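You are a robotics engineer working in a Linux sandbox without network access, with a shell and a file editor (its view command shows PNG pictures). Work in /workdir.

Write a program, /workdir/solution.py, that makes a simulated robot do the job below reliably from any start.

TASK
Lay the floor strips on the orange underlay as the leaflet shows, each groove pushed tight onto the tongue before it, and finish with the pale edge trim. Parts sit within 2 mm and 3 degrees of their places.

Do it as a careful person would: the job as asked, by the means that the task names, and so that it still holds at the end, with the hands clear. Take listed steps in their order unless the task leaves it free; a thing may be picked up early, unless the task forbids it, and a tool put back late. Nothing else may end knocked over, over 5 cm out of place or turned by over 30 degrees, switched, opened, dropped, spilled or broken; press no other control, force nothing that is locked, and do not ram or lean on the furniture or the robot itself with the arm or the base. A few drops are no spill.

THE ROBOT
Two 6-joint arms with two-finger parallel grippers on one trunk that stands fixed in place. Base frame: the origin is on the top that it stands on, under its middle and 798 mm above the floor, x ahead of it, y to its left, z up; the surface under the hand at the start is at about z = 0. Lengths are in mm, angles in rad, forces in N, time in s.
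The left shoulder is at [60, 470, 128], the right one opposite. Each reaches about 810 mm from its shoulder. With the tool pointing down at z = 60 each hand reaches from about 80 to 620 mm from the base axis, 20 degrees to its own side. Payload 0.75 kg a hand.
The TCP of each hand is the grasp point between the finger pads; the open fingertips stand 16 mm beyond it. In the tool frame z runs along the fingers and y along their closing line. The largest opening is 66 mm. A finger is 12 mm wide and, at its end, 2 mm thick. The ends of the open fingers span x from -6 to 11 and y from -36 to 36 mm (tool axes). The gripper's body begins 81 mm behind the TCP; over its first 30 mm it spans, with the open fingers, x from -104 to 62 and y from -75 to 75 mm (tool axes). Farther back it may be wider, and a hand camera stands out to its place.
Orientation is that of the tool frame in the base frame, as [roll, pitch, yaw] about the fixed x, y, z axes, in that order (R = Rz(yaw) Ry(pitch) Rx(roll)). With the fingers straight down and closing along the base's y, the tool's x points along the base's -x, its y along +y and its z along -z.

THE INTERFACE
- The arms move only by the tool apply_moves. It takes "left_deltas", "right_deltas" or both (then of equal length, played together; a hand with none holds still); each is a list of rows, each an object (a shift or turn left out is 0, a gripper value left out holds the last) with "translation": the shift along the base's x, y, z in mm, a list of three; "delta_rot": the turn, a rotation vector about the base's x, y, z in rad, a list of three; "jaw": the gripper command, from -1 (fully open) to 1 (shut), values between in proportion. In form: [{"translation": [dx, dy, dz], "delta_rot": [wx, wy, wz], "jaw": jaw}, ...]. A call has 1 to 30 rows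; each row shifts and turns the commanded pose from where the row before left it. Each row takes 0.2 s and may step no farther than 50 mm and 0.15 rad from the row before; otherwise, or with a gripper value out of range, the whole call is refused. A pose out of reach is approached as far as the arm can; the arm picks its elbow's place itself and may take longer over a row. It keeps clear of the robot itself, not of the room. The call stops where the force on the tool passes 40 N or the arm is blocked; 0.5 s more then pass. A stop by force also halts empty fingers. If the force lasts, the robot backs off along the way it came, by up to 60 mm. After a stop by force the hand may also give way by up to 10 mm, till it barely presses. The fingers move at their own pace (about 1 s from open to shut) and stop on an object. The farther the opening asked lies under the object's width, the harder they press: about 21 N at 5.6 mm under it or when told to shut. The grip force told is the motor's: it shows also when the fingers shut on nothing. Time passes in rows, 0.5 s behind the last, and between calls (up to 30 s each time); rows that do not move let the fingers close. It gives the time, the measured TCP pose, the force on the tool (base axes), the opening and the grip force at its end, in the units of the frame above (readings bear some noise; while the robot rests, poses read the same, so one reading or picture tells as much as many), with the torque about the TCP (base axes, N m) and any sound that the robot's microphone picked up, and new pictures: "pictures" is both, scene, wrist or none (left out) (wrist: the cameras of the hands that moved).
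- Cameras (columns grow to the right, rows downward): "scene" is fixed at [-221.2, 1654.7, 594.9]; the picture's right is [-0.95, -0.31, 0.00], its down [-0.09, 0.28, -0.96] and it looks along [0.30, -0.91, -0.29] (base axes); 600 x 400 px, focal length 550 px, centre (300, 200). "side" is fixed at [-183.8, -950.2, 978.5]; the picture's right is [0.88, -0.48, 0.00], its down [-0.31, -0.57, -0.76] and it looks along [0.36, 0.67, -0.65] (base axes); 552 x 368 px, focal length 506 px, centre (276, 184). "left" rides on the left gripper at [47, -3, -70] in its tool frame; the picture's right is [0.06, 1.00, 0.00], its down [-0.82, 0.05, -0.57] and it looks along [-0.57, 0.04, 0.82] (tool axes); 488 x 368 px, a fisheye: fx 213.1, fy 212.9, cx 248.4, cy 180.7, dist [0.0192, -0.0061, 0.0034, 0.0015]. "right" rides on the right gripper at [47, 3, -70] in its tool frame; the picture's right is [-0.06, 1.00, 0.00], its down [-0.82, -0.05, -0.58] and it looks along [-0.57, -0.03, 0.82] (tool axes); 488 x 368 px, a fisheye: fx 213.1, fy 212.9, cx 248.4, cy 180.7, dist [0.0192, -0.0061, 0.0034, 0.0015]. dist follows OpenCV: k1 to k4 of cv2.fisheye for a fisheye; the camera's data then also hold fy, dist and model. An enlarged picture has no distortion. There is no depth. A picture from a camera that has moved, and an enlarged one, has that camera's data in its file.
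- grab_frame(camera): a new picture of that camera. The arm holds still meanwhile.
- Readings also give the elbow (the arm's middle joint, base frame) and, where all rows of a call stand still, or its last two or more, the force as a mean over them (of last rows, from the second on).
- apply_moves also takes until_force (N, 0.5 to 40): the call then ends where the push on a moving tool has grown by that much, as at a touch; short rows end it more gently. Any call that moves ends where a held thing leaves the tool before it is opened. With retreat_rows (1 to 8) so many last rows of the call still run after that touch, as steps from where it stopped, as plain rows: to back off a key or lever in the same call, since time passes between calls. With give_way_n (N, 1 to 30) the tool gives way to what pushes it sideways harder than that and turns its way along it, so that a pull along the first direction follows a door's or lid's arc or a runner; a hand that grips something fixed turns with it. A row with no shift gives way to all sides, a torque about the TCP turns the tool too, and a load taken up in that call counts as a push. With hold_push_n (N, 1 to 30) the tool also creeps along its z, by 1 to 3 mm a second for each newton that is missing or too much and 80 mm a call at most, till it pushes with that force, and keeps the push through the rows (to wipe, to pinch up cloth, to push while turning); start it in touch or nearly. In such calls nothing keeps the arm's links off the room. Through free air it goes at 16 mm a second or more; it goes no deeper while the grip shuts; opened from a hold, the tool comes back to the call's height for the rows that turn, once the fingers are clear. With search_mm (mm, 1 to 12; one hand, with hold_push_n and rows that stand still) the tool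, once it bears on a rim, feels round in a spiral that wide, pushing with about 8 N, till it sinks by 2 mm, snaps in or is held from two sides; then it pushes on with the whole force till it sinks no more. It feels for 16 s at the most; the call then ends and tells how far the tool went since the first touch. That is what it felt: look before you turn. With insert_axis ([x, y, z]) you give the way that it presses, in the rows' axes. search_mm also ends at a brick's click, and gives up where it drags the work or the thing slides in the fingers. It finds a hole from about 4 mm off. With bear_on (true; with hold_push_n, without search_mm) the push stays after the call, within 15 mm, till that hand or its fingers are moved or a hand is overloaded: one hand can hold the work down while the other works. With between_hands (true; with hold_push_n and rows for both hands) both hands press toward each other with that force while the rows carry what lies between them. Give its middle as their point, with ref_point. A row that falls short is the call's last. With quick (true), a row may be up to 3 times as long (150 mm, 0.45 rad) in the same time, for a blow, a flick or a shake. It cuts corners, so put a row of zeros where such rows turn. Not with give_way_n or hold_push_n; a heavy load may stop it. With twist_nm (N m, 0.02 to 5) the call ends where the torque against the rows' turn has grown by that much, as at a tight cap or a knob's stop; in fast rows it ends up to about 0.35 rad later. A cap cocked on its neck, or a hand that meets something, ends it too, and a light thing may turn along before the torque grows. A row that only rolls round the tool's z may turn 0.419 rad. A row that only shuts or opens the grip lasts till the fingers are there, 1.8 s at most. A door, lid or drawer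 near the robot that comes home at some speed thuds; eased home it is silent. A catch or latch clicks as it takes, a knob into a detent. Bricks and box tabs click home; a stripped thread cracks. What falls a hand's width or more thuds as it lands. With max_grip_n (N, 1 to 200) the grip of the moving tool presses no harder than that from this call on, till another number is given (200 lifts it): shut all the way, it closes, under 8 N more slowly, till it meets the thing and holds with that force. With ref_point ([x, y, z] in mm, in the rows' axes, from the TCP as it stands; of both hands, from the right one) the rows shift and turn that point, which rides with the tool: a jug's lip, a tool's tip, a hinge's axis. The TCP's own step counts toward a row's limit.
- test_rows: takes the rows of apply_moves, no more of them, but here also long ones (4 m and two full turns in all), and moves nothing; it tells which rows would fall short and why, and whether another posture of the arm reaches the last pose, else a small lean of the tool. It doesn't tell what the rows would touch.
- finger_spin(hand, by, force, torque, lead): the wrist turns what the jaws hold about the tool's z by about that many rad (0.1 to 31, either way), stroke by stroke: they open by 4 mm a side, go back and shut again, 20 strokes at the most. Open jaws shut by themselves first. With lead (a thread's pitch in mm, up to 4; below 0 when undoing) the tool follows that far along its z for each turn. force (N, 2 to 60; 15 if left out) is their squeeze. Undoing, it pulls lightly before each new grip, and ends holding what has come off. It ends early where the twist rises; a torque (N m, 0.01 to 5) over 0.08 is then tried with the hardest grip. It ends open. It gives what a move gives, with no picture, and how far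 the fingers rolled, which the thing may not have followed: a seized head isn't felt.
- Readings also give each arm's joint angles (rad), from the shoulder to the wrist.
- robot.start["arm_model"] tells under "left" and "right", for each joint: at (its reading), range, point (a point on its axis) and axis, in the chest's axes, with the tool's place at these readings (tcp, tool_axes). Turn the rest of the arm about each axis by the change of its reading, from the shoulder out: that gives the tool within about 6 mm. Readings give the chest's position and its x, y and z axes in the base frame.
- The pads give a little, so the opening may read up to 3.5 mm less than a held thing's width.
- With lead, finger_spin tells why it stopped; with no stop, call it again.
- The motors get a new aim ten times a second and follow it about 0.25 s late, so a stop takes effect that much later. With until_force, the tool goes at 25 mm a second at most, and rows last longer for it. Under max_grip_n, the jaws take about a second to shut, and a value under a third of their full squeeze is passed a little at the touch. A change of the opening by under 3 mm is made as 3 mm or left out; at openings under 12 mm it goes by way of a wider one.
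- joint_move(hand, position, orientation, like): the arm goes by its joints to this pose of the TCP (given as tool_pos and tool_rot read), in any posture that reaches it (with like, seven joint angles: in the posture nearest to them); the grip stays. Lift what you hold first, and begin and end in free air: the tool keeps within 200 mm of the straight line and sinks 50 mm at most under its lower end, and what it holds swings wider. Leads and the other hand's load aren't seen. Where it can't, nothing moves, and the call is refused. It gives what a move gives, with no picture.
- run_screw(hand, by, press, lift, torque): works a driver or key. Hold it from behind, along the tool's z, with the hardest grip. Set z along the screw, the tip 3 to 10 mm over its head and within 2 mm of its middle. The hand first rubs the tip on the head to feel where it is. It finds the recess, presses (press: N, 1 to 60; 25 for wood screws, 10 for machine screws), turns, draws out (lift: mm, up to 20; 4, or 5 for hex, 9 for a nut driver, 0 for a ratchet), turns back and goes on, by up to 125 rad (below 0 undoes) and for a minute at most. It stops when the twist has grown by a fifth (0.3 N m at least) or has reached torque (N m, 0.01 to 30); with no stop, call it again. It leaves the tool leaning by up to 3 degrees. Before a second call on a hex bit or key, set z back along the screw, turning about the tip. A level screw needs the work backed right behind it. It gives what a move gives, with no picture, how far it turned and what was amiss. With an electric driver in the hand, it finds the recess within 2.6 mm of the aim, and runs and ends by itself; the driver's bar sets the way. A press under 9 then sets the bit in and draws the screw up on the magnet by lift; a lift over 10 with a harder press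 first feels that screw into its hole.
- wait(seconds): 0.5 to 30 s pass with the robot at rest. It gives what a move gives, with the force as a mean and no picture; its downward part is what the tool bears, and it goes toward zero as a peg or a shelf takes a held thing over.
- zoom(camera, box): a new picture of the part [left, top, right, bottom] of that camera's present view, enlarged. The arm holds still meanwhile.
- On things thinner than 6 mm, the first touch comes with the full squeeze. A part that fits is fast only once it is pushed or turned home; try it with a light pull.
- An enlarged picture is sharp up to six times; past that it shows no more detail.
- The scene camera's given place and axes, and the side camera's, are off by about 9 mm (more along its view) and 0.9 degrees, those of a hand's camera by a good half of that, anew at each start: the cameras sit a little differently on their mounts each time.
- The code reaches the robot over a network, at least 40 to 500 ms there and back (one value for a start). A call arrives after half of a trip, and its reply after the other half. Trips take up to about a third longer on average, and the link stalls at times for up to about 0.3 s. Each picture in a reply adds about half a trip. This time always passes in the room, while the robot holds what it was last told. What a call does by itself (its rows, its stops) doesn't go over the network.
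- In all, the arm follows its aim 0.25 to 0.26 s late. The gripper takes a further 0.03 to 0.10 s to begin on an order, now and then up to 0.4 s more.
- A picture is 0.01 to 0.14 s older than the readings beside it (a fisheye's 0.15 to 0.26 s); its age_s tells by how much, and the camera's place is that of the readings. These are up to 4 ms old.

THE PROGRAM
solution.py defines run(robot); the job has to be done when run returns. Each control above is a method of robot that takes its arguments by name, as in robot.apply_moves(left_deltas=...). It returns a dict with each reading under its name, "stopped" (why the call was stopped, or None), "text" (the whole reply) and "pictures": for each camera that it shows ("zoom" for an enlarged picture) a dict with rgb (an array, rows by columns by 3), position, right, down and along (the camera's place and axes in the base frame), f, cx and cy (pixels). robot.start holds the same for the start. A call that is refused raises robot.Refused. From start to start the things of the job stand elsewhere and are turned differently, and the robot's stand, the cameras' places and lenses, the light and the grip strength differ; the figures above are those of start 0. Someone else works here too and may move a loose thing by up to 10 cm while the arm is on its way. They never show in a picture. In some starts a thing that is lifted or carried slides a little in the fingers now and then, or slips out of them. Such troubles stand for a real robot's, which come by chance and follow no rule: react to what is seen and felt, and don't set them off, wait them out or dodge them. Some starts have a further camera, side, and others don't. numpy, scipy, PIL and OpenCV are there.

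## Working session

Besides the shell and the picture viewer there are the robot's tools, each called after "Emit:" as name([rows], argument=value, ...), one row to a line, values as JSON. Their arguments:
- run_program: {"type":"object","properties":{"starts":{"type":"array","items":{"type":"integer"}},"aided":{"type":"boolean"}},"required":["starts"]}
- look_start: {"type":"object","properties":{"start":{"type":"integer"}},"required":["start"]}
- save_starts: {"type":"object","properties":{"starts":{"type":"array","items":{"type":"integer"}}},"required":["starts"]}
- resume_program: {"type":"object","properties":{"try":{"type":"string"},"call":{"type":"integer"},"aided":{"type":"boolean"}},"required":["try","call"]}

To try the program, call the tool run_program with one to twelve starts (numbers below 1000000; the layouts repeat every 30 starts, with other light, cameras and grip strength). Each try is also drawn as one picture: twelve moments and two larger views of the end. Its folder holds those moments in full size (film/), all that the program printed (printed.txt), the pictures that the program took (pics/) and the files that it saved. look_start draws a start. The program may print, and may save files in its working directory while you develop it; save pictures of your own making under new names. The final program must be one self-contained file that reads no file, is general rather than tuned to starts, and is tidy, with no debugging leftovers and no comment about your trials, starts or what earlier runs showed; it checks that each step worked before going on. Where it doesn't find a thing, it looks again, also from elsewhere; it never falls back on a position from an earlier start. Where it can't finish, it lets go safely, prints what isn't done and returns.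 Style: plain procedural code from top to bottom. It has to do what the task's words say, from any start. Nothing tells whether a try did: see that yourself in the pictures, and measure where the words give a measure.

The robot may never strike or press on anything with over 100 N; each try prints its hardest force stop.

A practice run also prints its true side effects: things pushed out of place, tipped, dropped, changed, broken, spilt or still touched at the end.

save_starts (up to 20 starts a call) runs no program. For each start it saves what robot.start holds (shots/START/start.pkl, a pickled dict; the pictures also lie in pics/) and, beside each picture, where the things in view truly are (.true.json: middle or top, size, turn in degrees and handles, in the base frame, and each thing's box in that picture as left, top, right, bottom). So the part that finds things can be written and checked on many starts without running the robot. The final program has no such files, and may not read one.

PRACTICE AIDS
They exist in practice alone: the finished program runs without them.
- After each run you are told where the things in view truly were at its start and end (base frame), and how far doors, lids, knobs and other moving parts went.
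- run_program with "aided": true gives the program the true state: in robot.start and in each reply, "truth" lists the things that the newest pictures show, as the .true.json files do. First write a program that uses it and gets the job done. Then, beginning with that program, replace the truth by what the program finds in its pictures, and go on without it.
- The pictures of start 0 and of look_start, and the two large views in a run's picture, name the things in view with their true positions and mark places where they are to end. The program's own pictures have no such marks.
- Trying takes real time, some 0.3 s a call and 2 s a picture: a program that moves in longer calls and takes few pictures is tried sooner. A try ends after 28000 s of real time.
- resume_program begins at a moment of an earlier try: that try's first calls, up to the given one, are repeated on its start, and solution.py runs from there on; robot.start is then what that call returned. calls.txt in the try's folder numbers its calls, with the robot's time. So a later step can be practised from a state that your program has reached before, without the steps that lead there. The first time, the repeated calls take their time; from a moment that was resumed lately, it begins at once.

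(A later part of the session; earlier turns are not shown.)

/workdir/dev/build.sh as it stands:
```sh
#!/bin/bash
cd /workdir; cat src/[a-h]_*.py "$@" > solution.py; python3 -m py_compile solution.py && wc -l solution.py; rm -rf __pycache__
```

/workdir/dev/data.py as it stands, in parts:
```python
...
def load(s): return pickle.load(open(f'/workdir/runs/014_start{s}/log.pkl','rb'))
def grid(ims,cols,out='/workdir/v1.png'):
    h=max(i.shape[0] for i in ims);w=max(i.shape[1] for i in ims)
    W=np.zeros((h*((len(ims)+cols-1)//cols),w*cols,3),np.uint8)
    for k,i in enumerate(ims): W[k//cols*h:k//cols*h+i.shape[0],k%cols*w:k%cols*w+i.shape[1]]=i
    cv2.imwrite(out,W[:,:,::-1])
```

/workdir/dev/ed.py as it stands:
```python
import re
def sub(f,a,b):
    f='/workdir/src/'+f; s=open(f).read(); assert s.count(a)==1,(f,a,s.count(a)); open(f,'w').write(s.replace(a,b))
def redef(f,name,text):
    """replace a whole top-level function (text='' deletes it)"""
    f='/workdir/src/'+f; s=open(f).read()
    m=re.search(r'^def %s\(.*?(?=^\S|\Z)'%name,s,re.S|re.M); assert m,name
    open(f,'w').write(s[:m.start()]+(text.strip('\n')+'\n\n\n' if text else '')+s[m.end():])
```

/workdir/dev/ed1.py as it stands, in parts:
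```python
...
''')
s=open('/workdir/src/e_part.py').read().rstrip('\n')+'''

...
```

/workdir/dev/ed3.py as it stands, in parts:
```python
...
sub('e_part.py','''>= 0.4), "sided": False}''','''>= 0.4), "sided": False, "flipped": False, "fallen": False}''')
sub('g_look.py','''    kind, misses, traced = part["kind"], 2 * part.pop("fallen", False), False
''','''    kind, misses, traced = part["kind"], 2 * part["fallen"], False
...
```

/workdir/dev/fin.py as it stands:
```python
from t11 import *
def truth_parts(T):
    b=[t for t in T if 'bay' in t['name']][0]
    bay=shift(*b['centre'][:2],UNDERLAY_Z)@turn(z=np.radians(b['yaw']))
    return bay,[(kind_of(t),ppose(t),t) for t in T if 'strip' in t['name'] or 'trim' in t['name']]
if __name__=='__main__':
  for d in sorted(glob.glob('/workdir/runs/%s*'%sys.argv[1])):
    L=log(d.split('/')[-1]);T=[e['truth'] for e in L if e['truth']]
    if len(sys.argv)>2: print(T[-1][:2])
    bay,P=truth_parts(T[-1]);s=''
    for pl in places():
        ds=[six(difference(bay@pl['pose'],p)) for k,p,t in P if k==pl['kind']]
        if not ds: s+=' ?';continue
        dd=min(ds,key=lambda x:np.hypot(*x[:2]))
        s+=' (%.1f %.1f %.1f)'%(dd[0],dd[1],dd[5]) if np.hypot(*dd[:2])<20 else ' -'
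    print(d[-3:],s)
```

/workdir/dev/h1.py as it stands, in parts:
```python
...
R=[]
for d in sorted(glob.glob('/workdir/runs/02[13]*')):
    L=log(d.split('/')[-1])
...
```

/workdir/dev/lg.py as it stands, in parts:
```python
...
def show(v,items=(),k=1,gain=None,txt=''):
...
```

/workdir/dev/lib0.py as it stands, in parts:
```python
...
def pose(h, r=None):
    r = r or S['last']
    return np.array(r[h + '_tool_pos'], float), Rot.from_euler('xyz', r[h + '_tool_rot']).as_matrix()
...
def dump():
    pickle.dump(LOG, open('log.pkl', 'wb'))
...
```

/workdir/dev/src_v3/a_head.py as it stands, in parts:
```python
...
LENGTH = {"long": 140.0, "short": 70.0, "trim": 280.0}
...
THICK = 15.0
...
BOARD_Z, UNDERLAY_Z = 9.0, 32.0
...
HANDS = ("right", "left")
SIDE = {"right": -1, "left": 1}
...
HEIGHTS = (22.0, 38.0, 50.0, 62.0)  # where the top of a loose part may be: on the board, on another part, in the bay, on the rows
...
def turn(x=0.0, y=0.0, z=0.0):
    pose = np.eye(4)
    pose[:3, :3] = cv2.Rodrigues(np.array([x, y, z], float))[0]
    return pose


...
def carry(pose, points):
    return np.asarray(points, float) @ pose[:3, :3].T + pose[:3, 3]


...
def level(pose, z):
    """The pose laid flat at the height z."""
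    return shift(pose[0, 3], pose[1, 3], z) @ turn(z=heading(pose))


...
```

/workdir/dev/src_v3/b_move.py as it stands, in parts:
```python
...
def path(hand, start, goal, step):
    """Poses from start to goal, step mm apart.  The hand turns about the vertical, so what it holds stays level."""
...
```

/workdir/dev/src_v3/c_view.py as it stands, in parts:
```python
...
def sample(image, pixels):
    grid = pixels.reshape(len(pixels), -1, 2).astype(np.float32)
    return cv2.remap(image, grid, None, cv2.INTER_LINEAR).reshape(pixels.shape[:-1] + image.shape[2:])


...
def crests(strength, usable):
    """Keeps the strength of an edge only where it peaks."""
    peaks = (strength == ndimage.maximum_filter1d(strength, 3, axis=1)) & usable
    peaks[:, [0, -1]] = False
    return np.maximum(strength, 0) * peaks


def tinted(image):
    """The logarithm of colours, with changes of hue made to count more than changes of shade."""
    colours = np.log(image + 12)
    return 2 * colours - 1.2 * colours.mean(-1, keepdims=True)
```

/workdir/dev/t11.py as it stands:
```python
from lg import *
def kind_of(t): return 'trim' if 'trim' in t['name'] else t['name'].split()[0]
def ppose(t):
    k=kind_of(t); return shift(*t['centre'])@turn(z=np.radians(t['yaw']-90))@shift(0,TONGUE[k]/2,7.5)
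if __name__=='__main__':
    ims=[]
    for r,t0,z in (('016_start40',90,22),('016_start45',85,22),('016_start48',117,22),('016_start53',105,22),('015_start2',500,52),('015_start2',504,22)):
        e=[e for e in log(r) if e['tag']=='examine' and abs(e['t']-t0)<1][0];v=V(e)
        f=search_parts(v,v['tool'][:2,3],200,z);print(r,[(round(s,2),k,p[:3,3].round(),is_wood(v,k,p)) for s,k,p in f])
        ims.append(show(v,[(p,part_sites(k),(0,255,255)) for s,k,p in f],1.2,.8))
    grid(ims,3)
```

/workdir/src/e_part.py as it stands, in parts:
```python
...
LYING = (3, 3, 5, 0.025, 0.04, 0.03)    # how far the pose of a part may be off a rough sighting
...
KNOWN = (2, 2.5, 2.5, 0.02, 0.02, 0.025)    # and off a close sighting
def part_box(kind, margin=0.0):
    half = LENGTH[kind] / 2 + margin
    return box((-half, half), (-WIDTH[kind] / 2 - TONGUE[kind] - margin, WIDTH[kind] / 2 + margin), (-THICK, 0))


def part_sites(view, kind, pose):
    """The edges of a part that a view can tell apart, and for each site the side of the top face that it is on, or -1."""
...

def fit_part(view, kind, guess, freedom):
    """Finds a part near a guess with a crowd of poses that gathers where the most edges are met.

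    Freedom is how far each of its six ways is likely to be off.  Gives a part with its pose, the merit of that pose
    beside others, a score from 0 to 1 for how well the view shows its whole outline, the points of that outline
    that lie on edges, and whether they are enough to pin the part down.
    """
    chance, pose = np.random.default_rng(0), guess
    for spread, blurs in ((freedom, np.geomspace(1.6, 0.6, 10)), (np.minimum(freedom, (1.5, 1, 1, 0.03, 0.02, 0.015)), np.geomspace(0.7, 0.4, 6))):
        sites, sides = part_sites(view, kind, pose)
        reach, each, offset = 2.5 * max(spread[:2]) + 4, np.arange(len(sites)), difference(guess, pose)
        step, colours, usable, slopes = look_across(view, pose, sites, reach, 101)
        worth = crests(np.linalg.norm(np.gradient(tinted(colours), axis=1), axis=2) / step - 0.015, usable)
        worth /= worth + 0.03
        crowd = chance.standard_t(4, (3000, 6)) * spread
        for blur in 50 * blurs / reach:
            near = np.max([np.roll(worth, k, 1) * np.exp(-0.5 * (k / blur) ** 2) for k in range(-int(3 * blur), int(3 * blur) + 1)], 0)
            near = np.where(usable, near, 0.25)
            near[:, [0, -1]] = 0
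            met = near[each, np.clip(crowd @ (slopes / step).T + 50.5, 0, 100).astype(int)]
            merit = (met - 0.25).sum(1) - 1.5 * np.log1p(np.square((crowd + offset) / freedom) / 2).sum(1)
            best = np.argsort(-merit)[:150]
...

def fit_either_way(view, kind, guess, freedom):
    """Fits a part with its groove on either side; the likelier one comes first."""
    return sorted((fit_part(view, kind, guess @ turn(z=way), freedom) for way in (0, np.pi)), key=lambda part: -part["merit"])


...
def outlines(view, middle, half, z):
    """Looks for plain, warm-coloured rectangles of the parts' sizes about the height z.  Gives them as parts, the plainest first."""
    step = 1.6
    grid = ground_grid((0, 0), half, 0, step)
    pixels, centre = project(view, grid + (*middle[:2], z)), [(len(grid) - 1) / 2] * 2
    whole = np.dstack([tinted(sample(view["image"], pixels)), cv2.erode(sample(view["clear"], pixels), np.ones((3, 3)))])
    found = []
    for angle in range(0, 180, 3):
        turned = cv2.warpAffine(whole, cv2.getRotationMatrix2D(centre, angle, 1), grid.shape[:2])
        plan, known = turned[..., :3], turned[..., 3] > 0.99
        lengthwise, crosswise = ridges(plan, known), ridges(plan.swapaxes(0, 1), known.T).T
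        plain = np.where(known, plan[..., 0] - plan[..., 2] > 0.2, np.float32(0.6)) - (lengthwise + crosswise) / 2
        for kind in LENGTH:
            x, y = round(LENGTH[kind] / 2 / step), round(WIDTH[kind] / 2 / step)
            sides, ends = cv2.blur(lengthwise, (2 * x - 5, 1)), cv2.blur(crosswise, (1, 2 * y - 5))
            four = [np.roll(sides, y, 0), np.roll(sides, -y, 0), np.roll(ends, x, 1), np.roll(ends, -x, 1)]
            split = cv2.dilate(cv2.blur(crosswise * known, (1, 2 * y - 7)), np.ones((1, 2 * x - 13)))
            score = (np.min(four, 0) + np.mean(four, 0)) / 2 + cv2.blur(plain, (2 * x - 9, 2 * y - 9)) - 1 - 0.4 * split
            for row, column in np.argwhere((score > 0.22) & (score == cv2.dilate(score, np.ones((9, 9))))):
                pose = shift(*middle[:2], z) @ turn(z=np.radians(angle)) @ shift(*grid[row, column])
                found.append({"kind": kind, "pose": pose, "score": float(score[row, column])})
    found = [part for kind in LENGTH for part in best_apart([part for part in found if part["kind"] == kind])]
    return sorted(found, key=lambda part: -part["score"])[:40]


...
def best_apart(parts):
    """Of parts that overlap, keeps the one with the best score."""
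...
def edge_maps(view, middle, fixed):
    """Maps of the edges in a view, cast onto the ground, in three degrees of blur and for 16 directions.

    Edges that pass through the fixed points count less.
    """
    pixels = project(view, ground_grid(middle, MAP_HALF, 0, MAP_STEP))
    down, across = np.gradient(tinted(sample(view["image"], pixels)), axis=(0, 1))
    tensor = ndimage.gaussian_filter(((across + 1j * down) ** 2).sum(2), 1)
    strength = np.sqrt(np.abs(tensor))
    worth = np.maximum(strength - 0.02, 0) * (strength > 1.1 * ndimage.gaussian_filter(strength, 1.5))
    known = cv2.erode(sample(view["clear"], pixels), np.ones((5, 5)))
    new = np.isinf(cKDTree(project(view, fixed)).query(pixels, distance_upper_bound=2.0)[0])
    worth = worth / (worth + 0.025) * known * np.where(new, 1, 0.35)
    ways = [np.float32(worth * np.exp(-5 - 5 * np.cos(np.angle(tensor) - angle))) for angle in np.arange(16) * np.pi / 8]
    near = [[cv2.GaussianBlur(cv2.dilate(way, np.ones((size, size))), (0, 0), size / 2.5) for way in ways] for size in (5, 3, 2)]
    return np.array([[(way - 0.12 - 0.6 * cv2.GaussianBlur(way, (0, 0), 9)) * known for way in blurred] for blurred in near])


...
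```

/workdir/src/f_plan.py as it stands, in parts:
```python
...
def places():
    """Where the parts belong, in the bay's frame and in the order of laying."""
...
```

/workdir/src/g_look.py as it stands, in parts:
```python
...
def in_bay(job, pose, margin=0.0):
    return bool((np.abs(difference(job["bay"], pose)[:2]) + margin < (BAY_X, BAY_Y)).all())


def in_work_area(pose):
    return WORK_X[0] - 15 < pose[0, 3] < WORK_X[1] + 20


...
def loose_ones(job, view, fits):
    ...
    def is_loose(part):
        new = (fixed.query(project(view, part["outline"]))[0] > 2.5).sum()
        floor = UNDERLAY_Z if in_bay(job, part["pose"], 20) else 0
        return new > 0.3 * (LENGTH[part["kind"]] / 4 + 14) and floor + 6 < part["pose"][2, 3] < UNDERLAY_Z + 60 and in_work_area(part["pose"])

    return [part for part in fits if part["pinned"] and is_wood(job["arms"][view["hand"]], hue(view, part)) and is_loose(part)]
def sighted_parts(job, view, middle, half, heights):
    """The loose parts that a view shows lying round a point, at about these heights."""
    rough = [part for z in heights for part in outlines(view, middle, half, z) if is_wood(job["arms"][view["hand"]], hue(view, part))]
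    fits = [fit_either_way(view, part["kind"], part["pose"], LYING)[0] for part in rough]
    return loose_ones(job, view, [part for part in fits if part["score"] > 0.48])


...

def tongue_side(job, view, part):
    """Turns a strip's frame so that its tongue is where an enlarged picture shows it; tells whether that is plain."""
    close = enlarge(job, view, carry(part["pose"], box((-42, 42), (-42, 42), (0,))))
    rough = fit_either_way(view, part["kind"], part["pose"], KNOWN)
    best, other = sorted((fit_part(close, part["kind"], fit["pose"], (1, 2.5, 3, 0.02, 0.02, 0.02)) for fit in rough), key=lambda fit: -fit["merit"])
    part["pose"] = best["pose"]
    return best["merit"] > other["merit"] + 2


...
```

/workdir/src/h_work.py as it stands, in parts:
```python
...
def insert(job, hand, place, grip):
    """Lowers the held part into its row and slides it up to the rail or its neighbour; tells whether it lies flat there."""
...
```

View /workdir/v1.png

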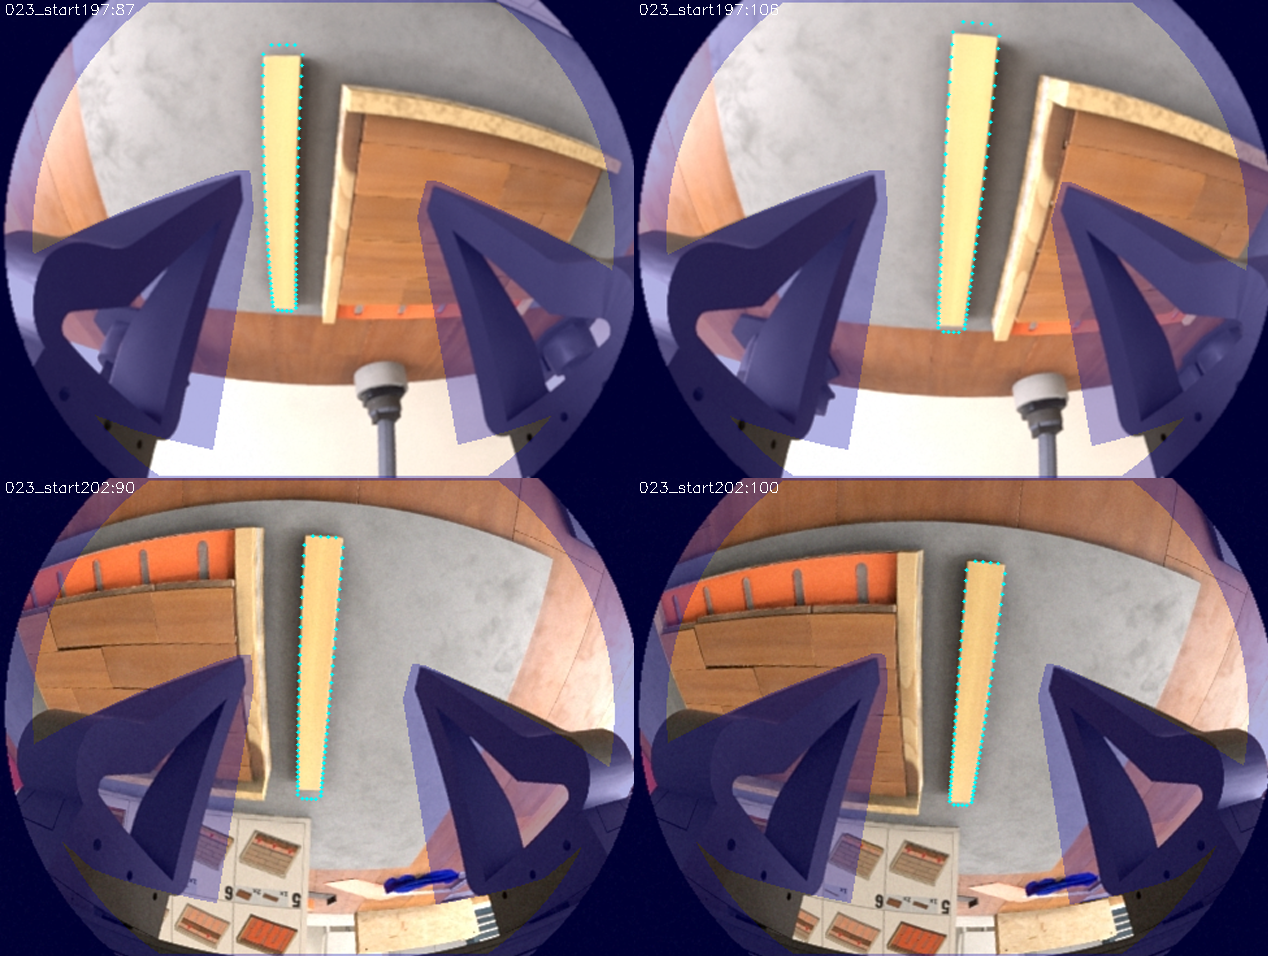

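```bash
cd /workdir/dev; cat > z1.py <<'EOF'
from fin import *
import multiprocessing as mp,inspect,os
def cases():
    C=[]
    for d in sorted(glob.glob('/workdir/runs/02[13]*')):
        for i,e in enumerate(log(d.split('/')[-1])):
            if e['tag'] not in('examine','pick') or not e['truth']: continue
            try: tb,P=truth_parts(e['truth'])
            except IndexError: tb=None;P=[(kind_of(t),ppose(t),t) for t in e['truth'] if 'strip' in t['name'] or 'trim' in t['name']]
            tool=e['view']['tool'];aim=tool[:3,3]+tool[:3,2]*(tool[2,3]-24)/-tool[2,2]
            P=[x for x in P if x[2]['tilt']<1 and x[2]['centre'][2]<20 and np.hypot(*(x[1][:2,3]-aim[:2]))<(110 if x[0]=='trim' else 45)]
            if P:
                k,p,t=min(P,key=lambda x:np.hypot(*(x[1][:2,3]-aim[:2])));v=V(e)
                S=[q for q in (outlines(v,p[:2,3],170,p[2,3]) if e['tag']=='examine' else e['fits']) if q['kind']==k and np.hypot(*(q['pose']-p)[:2,3])<16]
                if S:
                    g=level(S[0]['pose'],p[2,3])
                    if g[:3,0]@p[:3,0]<0: g=g@turn(z=np.pi)
                    C.append((d[-3:],i,e['tag'],k,g,e))
    return C
SRC=open('/workdir/src/e_part.py').read();SRC=SRC[SRC.index('def fit_part'):SRC.index('def fit_either_way')]
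OLD='np.linalg.norm(np.gradient(tinted(colours), axis=1), axis=2) / step'
def tint2(c,n):
    g=np.gradient(c,axis=1)/(ndimage.uniform_filter1d(c,n,axis=1)+12);return np.linalg.norm(2*g-1.2*g.mean(-1,keepdims=True),axis=2)
def tint3(c):
    lin=np.linalg.norm(np.gradient(c,axis=1),axis=2);return lin
VAR={'old':SRC,'n31':SRC.replace(OLD,'tint2(colours,31)/step'),'n101':SRC.replace(OLD,'tint2(colours,101)/step'),
     'mean':SRC.replace(OLD,'tint4(colours)/step')}
def tint4(c):
    g=np.gradient(c,axis=1)/(c.mean(1,keepdims=True)+12);return np.linalg.norm(2*g-1.2*g.mean(-1,keepdims=True),axis=2)
FN={}
for k,s in VAR.items():
    ns=dict(globals());exec(s,ns);FN[k]=ns['fit_part']
def one(c):
    r,i,tag,k,g,e=c;v=V(e);out={}
    for n,f in FN.items():
        a,b=(f(v,k,g@turn(z=w),LYING) for w in(0,np.pi))
        out[n]=(a['pose'][2,3]-g[2,3],a['score'],a['merit']-b['merit'],a['pinned'])
    return out
if __name__=='__main__':
    cv2.setNumThreads(0)
    if os.path.exists('z1.pkl'): C=pickle.load(open('z1.pkl','rb'))
    else: C=cases();pickle.dump(C,open('z1.pkl','wb'))
    R=mp.Pool(2).map(one,C)
    for tag in('examine','pick'):
        for k in LENGTH:
            for n in FN:
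                r=np.array([x[n] for x,c in zip(R,C) if c[2]==tag and c[3]==k],float)
                print(tag,k,n,len(r),'dz mean %.1f sd %.1f max %.1f'%(r[:,0].mean(),r[:,0].std(),np.abs(r[:,0]).max()),'score',np.percentile(r[:,1],[0,10,50]),'side',np.percentile(r[:,2],[0,10,50]).round(1),'pinned %.2f'%r[:,3].mean())
EOF
time python3 -W ignore z1.py
```

```text
examine long old 101 dz mean 1.3 sd 2.4 max 7.9 score [0.45 0.62 0.75] side [-1.4  1.1  4.8] pinned 0.99
examine long n31 101 dz mean 0.8 sd 2.1 max 5.1 score [0.49 0.64 0.75] side [-1.3  1.1  5.1] pinned 0.98
examine long n101 101 dz mean 0.8 sd 1.6 max 5.5 score [0.53 0.64 0.76] side [0.9 2.9 7.1] pinned 0.99
examine long mean 101 dz mean 0.8 sd 1.3 max 4.0 score [0.53 0.64 0.76] side [1.5 3.2 7.1] pinned 0.99
examine short old 62 dz mean 0.9 sd 1.8 max 4.9 score [0.53 0.69 0.79] side [-3.6  0.6  3.6] pinned 0.98
examine short n31 62 dz mean 0.3 sd 1.6 max 3.5 score [0.43 0.69 0.78] side [-3.   0.2  4. ] pinned 0.97
examine short n101 62 dz mean 0.2 sd 1.8 max 5.5 score [0.45 0.68 0.78] side [-1.2  1.4  4.6] pinned 0.97
examine short mean 62 dz mean 0.4 sd 1.5 max 3.7 score [0.46 0.68 0.78] side [-0.7  1.3  4.4] pinned 0.98
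examine trim old 47 dz mean 7.9 sd 3.8 max 15.8 score [0.31 0.33 0.61] side [-2.8 -1.3 -0.2] pinned 1.00
examine trim n31 47 dz mean 4.7 sd 2.7 max 10.0 score [0.35 0.57 0.72] side [-18.6  -0.9  -0.3] pinned 1.00
examine trim n101 47 dz mean 2.9 sd 2.6 max 10.2 score [0.56 0.58 0.79] side [-1.8 -1.3 -0. ] pinned 1.00
examine trim mean 47 dz mean 1.6 sd 2.2 max 5.9 score [0.57 0.58 0.81] side [-1.7 -0.8  0.2] pinned 1.00
pick long old 93 dz mean 0.7 sd 1.6 max 4.5 score [0.28 0.54 0.59] side [0.4 4.1 7. ] pinned 1.00
pick long n31 93 dz mean 0.3 sd 1.3 max 3.7 score [0.29 0.54 0.6 ] side [1.6 4.7 7.3] pinned 1.00
pick long n101 93 dz mean 0.4 sd 1.4 max 4.1 score [0.35 0.55 0.59] side [2.5 5.6 8.6] pinned 0.99
pick long mean 93 dz mean 0.5 sd 1.3 max 3.8 score [0.37 0.55 0.6 ] side [0.4 5.7 8.7] pinned 1.00
pick short old 59 dz mean 0.1 sd 1.4 max 4.0 score [0.55 0.63 0.79] side [-3.   1.   4.3] pinned 0.98
pick short n31 59 dz mean -0.0 sd 1.3 max 3.2 score [0.64 0.7  0.8 ] side [-2.1  1.5  4.7] pinned 1.00
pick short n101 59 dz mean -0.1 sd 1.3 max 3.1 score [0.65 0.71 0.8 ] side [-2.   2.3  4.8] pinned 1.00
pick short mean 59 dz mean -0.0 sd 1.3 max 3.2 score [0.64 0.7  0.8 ] side [1.4 2.9 4.9] pinned 1.00
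pick trim old 15 dz mean 3.1 sd 1.0 max 4.7 score [0.53 0.54 0.57] side [-0.7 -0.6 -0.1] pinned 1.00
pick trim n31 15 dz mean 1.7 sd 1.1 max 3.5 score [0.53 0.55 0.58] side [-1.1 -0.5 -0.2] pinned 1.00
pick trim n101 15 dz mean 1.4 sd 0.9 max 3.2 score [0.53 0.55 0.57] side [-0.8 -0.7 -0.3] pinned 1.00
pick trim mean 15 dz mean 1.0 sd 1.0 max 3.2 score [0.53 0.56 0.58] side [-0.5 -0.4  0. ] pinned 1.00
real	3m29.984s
user	5m43.571s
sys	0m0.847s
```

```bash
cd /workdir; cp src/e_part.py dev/e_part_old.py; python3 - <<'EOF'
import sys; sys.path.insert(0,'/workdir/dev')
from ed import *
redef('c_view.py','tinted','''
def tinted(colours):
    """Makes changes of hue count more than changes of shade."""
    return 2 * colours - 1.2 * colours.mean(-1, keepdims=True)
''')
sub('e_part.py','''        worth = crests(np.linalg.norm(np.gradient(tinted(colours), axis=1), axis=2) / step - 0.015, usable)
''','''        changes = tinted(np.gradient(colours, axis=1) / (colours.mean(1, keepdims=True) + 12))
        worth = crests(np.linalg.norm(changes, axis=2) / step - 0.015, usable)
''')
sub('e_part.py','''np.dstack([tinted(sample(view["image"], pixels)),''','''np.dstack([tinted(np.log(sample(view["image"], pixels) + 12)),''')
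sub('e_part.py','''np.gradient(tinted(sample(view["image"], pixels)), axis''','''np.gradient(tinted(np.log(sample(view["image"], pixels) + 12)), axis''')
EOF
cd dev; cat > z2.py <<'EOF'
from fin import *
import multiprocessing as mp
S=open('e_part_old.py').read();S=S[S.index('def fit_part'):S.index('def fit_either_way')].replace('tinted(colours)','tinted(np.log(colours+12))')
ns=dict(globals());exec(S,ns);FN={'old':ns['fit_part'],'new':fit_part}
def one(d):
    L=log(d);out=[]
    for i,e in enumerate(L):
        if e['tag']=='zoom' and e['stack'][-1]=='tongue_side' and e['fits']:
            g=e['fits'][0]['guess'];k=e['fits'][0]['kind'];v,c=V(L[i-1]),V(e)
            T=[t for t in e['truth'] if k in t['name'] and np.hypot(*(g[:2,3]-t['centre'][:2]))<20]
            if not T or T[0]['tilt']>40: continue
            p=ppose(T[0]);r={}
            for n,f in FN.items():
                F=[f(c,k,f(v,k,g@turn(z=w),KNOWN)['pose'],(1,2.5,3,.02,.02,.02)) for w in(0,np.pi)]
                F.sort(key=lambda q:-(q['pose'][:3,0]@p[:3,0]));r[n]=(F[0]['merit']-F[1]['merit'],F[0]['pose'][2,3]-p[2,3])
            out.append((d,i,k,r))
    return out
if __name__=='__main__':
    cv2.setNumThreads(0)
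    R=sum(mp.Pool(2).map(one,[d.split('/')[-1] for d in sorted(glob.glob('/workdir/runs/02[13]*')+glob.glob('/workdir/runs/019*'))]),[])
    for k in('long','short'):
        for n in FN:
            r=np.array([x[3][n] for x in R if x[2]==k]);print(k,n,len(r),np.sort(r[:,0])[:8].round(1),np.median(r[:,0]).round(1),'dz',r[:,1].mean().round(1),r[:,1].std().round(1))
EOF
time python3 -W ignore z2.py; cat s2.py | head -30
```

```text
long old 199 [1.9 2.  2.6 5.2 6.4 6.8 6.9 7. ] 9.8 dz 0.4 1.6
long new 199 [2.3 2.9 4.3 5.6 6.9 7.  7.1 7.7] 10.3 dz -0.2 1.5
short old 156 [-7.  -3.6 -0.3 -0.2  0.4  0.6  1.9  2.8] 6.1 dz 0.8 3.6
short new 156 [-7.4 -3.6 -1.3 -0.   0.6  0.9  1.5  1.7] 6.3 dz 0.4 3.5
from fin import *
ims=[]
for a in sys.argv[1:]:
    r,i=a.rsplit(':',1);L=log('*'+r)
    for i in map(int,i.split(',')):
        e=L[i];v=V(e);items=[]
        if e['fits']:
            f=max(e['fits'],key=lambda f:f['merit']);items=[(f['pose'],part_sites(v,f['kind'],f['pose'])[0],(0,255,255))]
        if e['truth'] and e['tag']!='zoom':
            near=sorted([t for t in e['truth'] if 'strip' in t['name'] or 'trim' in t['name']],key=lambda t:np.linalg.norm(t['centre'][:2]-v['tool'][:2,3]))[:2]
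            print(r,i,e['tag'],v['tool'][:3,3].round(),[(t['name'][:4],t['centre'],t['yaw'],t['tilt']) for t in near])
        im=show(v,items,1.3,.8,'%s %d %s'%(r,i,e['tag']));o=np.zeros((478,634,3),np.uint8);im=im[:478,:634];o[:im.shape[0],:im.shape[1]]=im;ims.append(o)
grid(ims,3 if len(ims)>4 else 2)
real	2m1.790s
user	4m0.703s
sys	0m0.684s
```

```bash
cd /workdir/dev; cat >> z2.py <<'EOF'
    for x in R:
        if x[3]['new'][0]<1 or abs(x[3]['new'][1])>5: print(x[:3],np.round(x[3]['new'],1))
EOF
python3 -W ignore z2.py | tail -n +5
```

```text
('019_start124', 78, 'long') [ 6.9 -6. ]
('019_start126', 33, 'short') [-1.3  7.9]
('021_start152', 59, 'short') [-0.   0.1]
('021_start152', 91, 'short') [ 7.2 15.2]
('021_start154', 19, 'long') [10.  -5.3]
('021_start154', 39, 'long') [ 7.8 -5.2]
('021_start154', 45, 'short') [ 0.6 -1.1]
('021_start154', 69, 'short') [-3.6 14.1]
('021_start154', 96, 'short') [-7.4 34. ]
('021_start157', 85, 'short') [0.9 0.9]
```

```bash
cd /workdir/dev; cat > z3.py <<'EOF'
from fin import *
import multiprocessing as mp
def one(d):
    L=log(d);E=[e for e in L[:20] if e['tag']=='survey'][:6];job=dict(bay=E[0]['bay'],laid=[],loose=[],arms={h:dict(wood=np.array([.43,.43])) for h in HANDS})
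    found=[];T={}
    for n,e in enumerate(E):
        v=V(e);x=(300,400,500)[n%3];found+=sighted_parts(job,v,np.array([x,350*SIDE[v['hand']]+job['bay'][1,3]/2]),300,HEIGHTS[:1])
        for t in e['truth']:
            if 'strip' in t['name'] or 'trim' in t['name']: T[(t['name'],tuple(t['centre']))]=t
    P=best_apart(found);s='';ok=[]
    for t in T.values():
        m=[p for p in P if p['kind']==kind_of(t) and np.hypot(*(p['pose'][:2,3]-t['centre'][:2]))<24]
        ok+=m
        if not m or m[0]['score']<.58: s+=' %s%s'%(kind_of(t)[0],'%.2f'%m[0]['score'] if m else '--')
    return '%s n%d weak:%s  z %s phantoms: %s'%(d[-3:],len(T),s,np.percentile([p['pose'][2,3] for p in ok],[0,100]).round(),' '.join('%s%.2f(%d,%d,%d)'%(p['kind'][0],p['score'],*p['pose'][:3,3]) for p in P if not any(p is q for q in ok)))
if __name__=='__main__':
    cv2.setNumThreads(0)
    for s in mp.Pool(2).imap(one,[d.split('/')[-1] for d in sorted(glob.glob('/workdir/runs/023*')+glob.glob('/workdir/runs/019*'))]): print(s,flush=True)
EOF
time python3 -W ignore z3.py
```

```text
multiprocessing.pool.RemoteTraceback: 
"""
Traceback (most recent call last):
  File "/workdir/dev/z3.py", line 7, in one
    v=V(e);x=(300,400,500)[n%3];found+=sighted_parts(job,v,np.array([x,350*SIDE[v['hand']]+job['bay'][1,3]/2]),300,HEIGHTS[:1])
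                                                                                ~^^^^^^^^
KeyError: 'hand'
"""

The above exception was the direct cause of the following exception:

Traceback (most recent call last):
  File "/workdir/dev/z3.py", line 18, in <module>
    for s in mp.Pool(2).imap(one,[d.split('/')[-1] for d in sorted(glob.glob('/workdir/runs/023*')+glob.glob('/workdir/runs/019*'))]): print(s,flush=True)
             ~~~~~~~~~~~~~~~^^^^^^^^^^^^^^^^^^^^^^^^^^^^^^^^^^^^^^^^^^^^^^^^^^^^^^^^^^^^^^^^^^^^^^^^^^^^^^^^^^^^^^^^^^^^^^^^^^^^^^^^^
KeyError: 'hand'

real	0m0.530s
user	0m0.677s
sys	0m0.098s
```

```bash
cd /workdir/dev; sed -i "s/v=V(e);x=(300/v=V(e);v['hand']=e['hand'];x=(300/" z3.py; time python3 -W ignore z3.py
```

```text
120 n11 weak: s0.53 t0.52  z [18. 24.] phantoms: l0.51(386,-146,23)
121 n11 weak:  z [18. 25.] phantoms: t0.52(188,-344,24) t0.48(521,-648,20)
122 n11 weak: l0.57 l0.57 t0.52  z [19. 28.] phantoms: 
123 n11 weak: t0.58  z [19. 29.] phantoms: t0.54(343,-251,21) t0.53(359,100,21)
124 n11 weak:  z [13. 24.] phantoms: l0.51(444,-168,21)
125 n11 weak: s0.55 l0.57  z [20. 27.] phantoms: t0.51(488,-612,23)
126 n11 weak: t0.58  z [20. 25.] phantoms: t0.53(337,-205,23)
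127 n11 weak: s-- t--  z [18. 26.] phantoms: t0.52(325,219,24)
128 n11 weak: l-- t0.52  z [20. 27.] phantoms: 
129 n11 weak: l-- t0.57  z [20. 26.] phantoms: s0.49(412,-200,23)
130 n11 weak: t--  z [20. 30.] phantoms: t0.58(333,127,22) t0.54(339,98,22) s0.52(596,-257,23) s0.50(416,-654,24)
131 n11 weak: l0.48 t0.58  z [20. 24.] phantoms: t0.57(372,-312,25)
192 n11 weak: l0.50 t0.58  z [20. 31.] phantoms: 
193 n11 weak: t0.58  z [19. 25.] phantoms: 
194 n11 weak: t0.58  z [18. 29.] phantoms: t0.51(188,-254,19) l0.51(394,-556,23)
195 n11 weak: l0.55 t0.57  z [15. 30.] phantoms: s0.50(600,-311,33)
196 n11 weak: l0.57  z [19. 27.] phantoms: 
197 n11 weak: s-- t0.57  z [16. 32.] phantoms: t0.53(348,150,21)
198 n11 weak: l0.55  z [19. 27.] phantoms: t0.49(342,-252,17)
199 n11 weak: t0.52  z [14. 27.] phantoms: t0.54(333,-254,21) t0.53(356,95,22)
200 n11 weak: l0.53 t0.58  z [21. 28.] phantoms: 
201 n11 weak:  z [19. 26.] phantoms: 
202 n11 weak:  z [19. 27.] phantoms: 
203 n11 weak: t0.57  z [18. 25.] phantoms: 
real	3m58.469s
user	7m50.557s
sys	0m0.849s
```

```bash
cd /workdir; python3 - <<'EOF'
import sys; sys.path.insert(0,'/workdir/dev')
from ed import *
sub('g_look.py','''        floor = UNDERLAY_Z if in_bay(job, part["pose"], 20) else 0
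        return new > 0.3 * (LENGTH[part["kind"]] / 4 + 14) and floor + 6 < part["pose"][2, 3] < UNDERLAY_Z + 60 and in_work_area(part["pose"])
''','''        pose, foot = part["pose"], carry(part["pose"], part_box(part["kind"]))[:, 2].min()
        grounded = pose[2, 3] > 6 + UNDERLAY_Z * in_bay(job, pose, 20) and foot < (UNDERLAY_Z + 45 if in_bay(job, pose, -10) else BOARD_Z + THICK + 7)
        return new > 0.3 * (LENGTH[part["kind"]] / 4 + 14) and grounded and in_work_area(pose)
''')
EOF
cd dev; cat > x1.py <<'EOF'
from fin import *
L=log(sys.argv[1]);ims=[];mid=np.array([float(x) for x in sys.argv[2].split(',')])
for i in map(int,sys.argv[3:]):
    e=L[i];v=V(e);job=dict(bay=e['bay'],laid=places()[:e['laid']],loose=e['loose'],arms={h:dict(wood=np.array([.43,.43])) for h in HANDS})
    S=sighted_parts(job,v,mid,220,HEIGHTS);print(i,e['tag'],*['%s%.2f(%d,%d,%d)'%(p['kind'][0],p['score'],*p['pose'][:3,3]) for p in best_apart(S)]);print('   known',*['%s%.2f(%d,%d,%d)'%(p['kind'][0],p['score'],*p['pose'][:3,3]) for p in e['loose']])
    ims.append(show(v,[(p['pose'],part_sites(v,p['kind'],p['pose'])[0],(0,255,255)) for p in best_apart(S)],1.3,.8,str(i)))
grid(ims,2)
EOF
python3 -W ignore x1.py 023_start192 470,-267 39 40 45 46
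```

```text
39 examine l0.57(294,-186,25) l0.57(522,-323,40)
   known l0.82(513,-328,28) s0.72(293,308,21) s0.72(438,472,18) s0.68(305,432,25) l0.62(468,-183,26) l0.55(281,-415,30) t0.52(321,219,22)
40 examine l0.82(315,-190,47) l0.69(512,-325,27) l0.58(476,-188,45) t0.50(331,-145,18)
   known l0.82(513,-328,28) s0.72(293,308,21) s0.72(438,472,18) s0.68(305,432,25) l0.62(468,-183,26) l0.55(281,-415,30) t0.52(321,219,22)
45 examine l0.76(510,-327,25) l0.73(468,-186,26)
   known l0.85(316,-191,49) l0.82(513,-328,28) s0.72(293,308,21) s0.72(438,472,18) s0.68(305,432,25) l0.62(468,-183,26) l0.55(281,-415,30) t0.52(321,219,22)
46 examine l0.81(468,-186,27) l0.69(511,-326,28) l0.64(428,-45,54)
   known l0.85(316,-191,49) l0.82(513,-328,28) s0.72(293,308,21) s0.72(438,472,18) s0.68(305,432,25) l0.62(468,-183,26) l0.55(281,-415,30) t0.52(321,219,22)
```

View /workdir/v1.png

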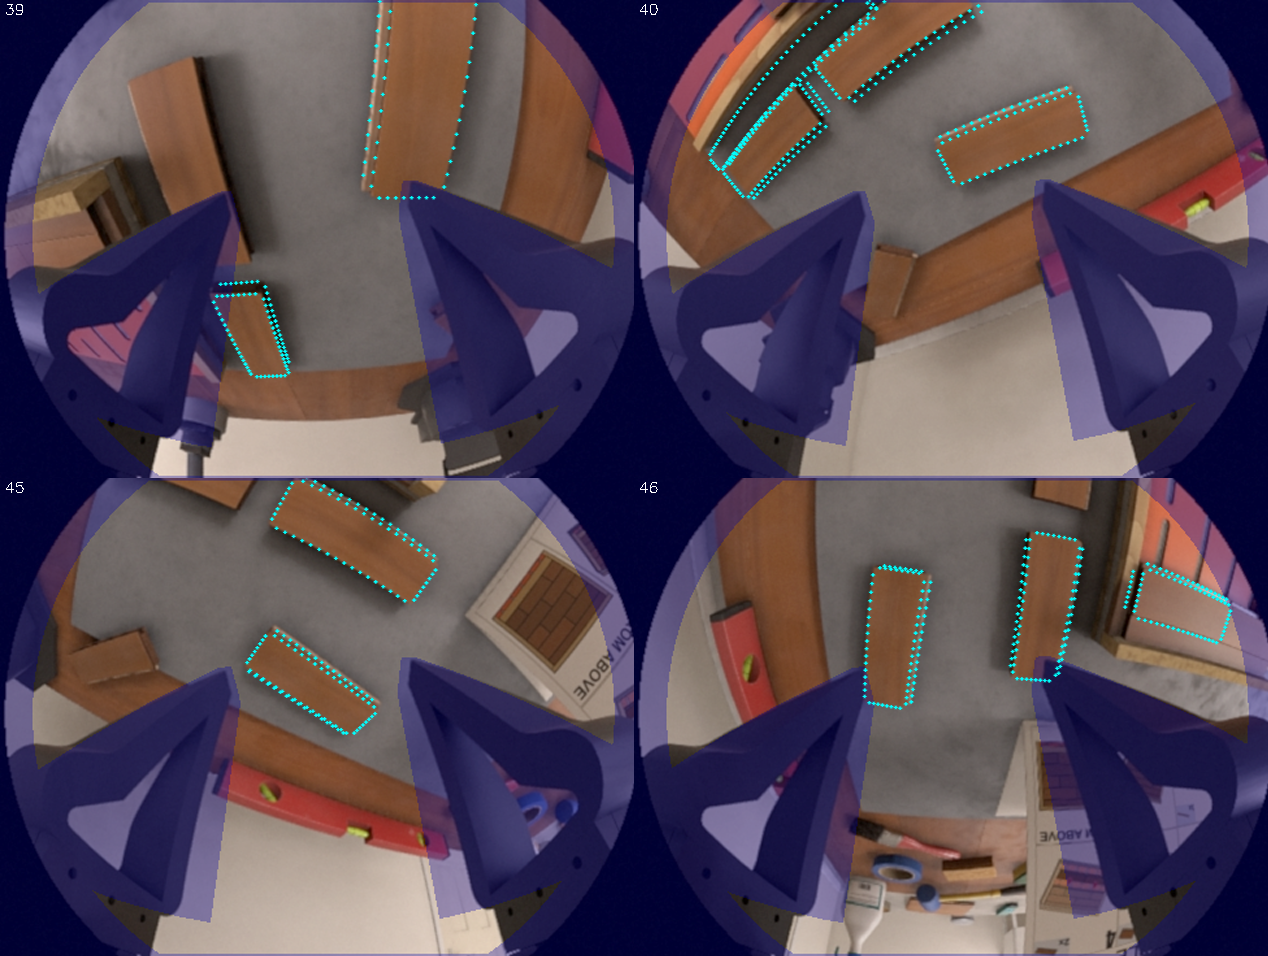

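```bash
cd /workdir; dev/build.sh dev/hook_log.py
```

```text
1674 solution.py
```

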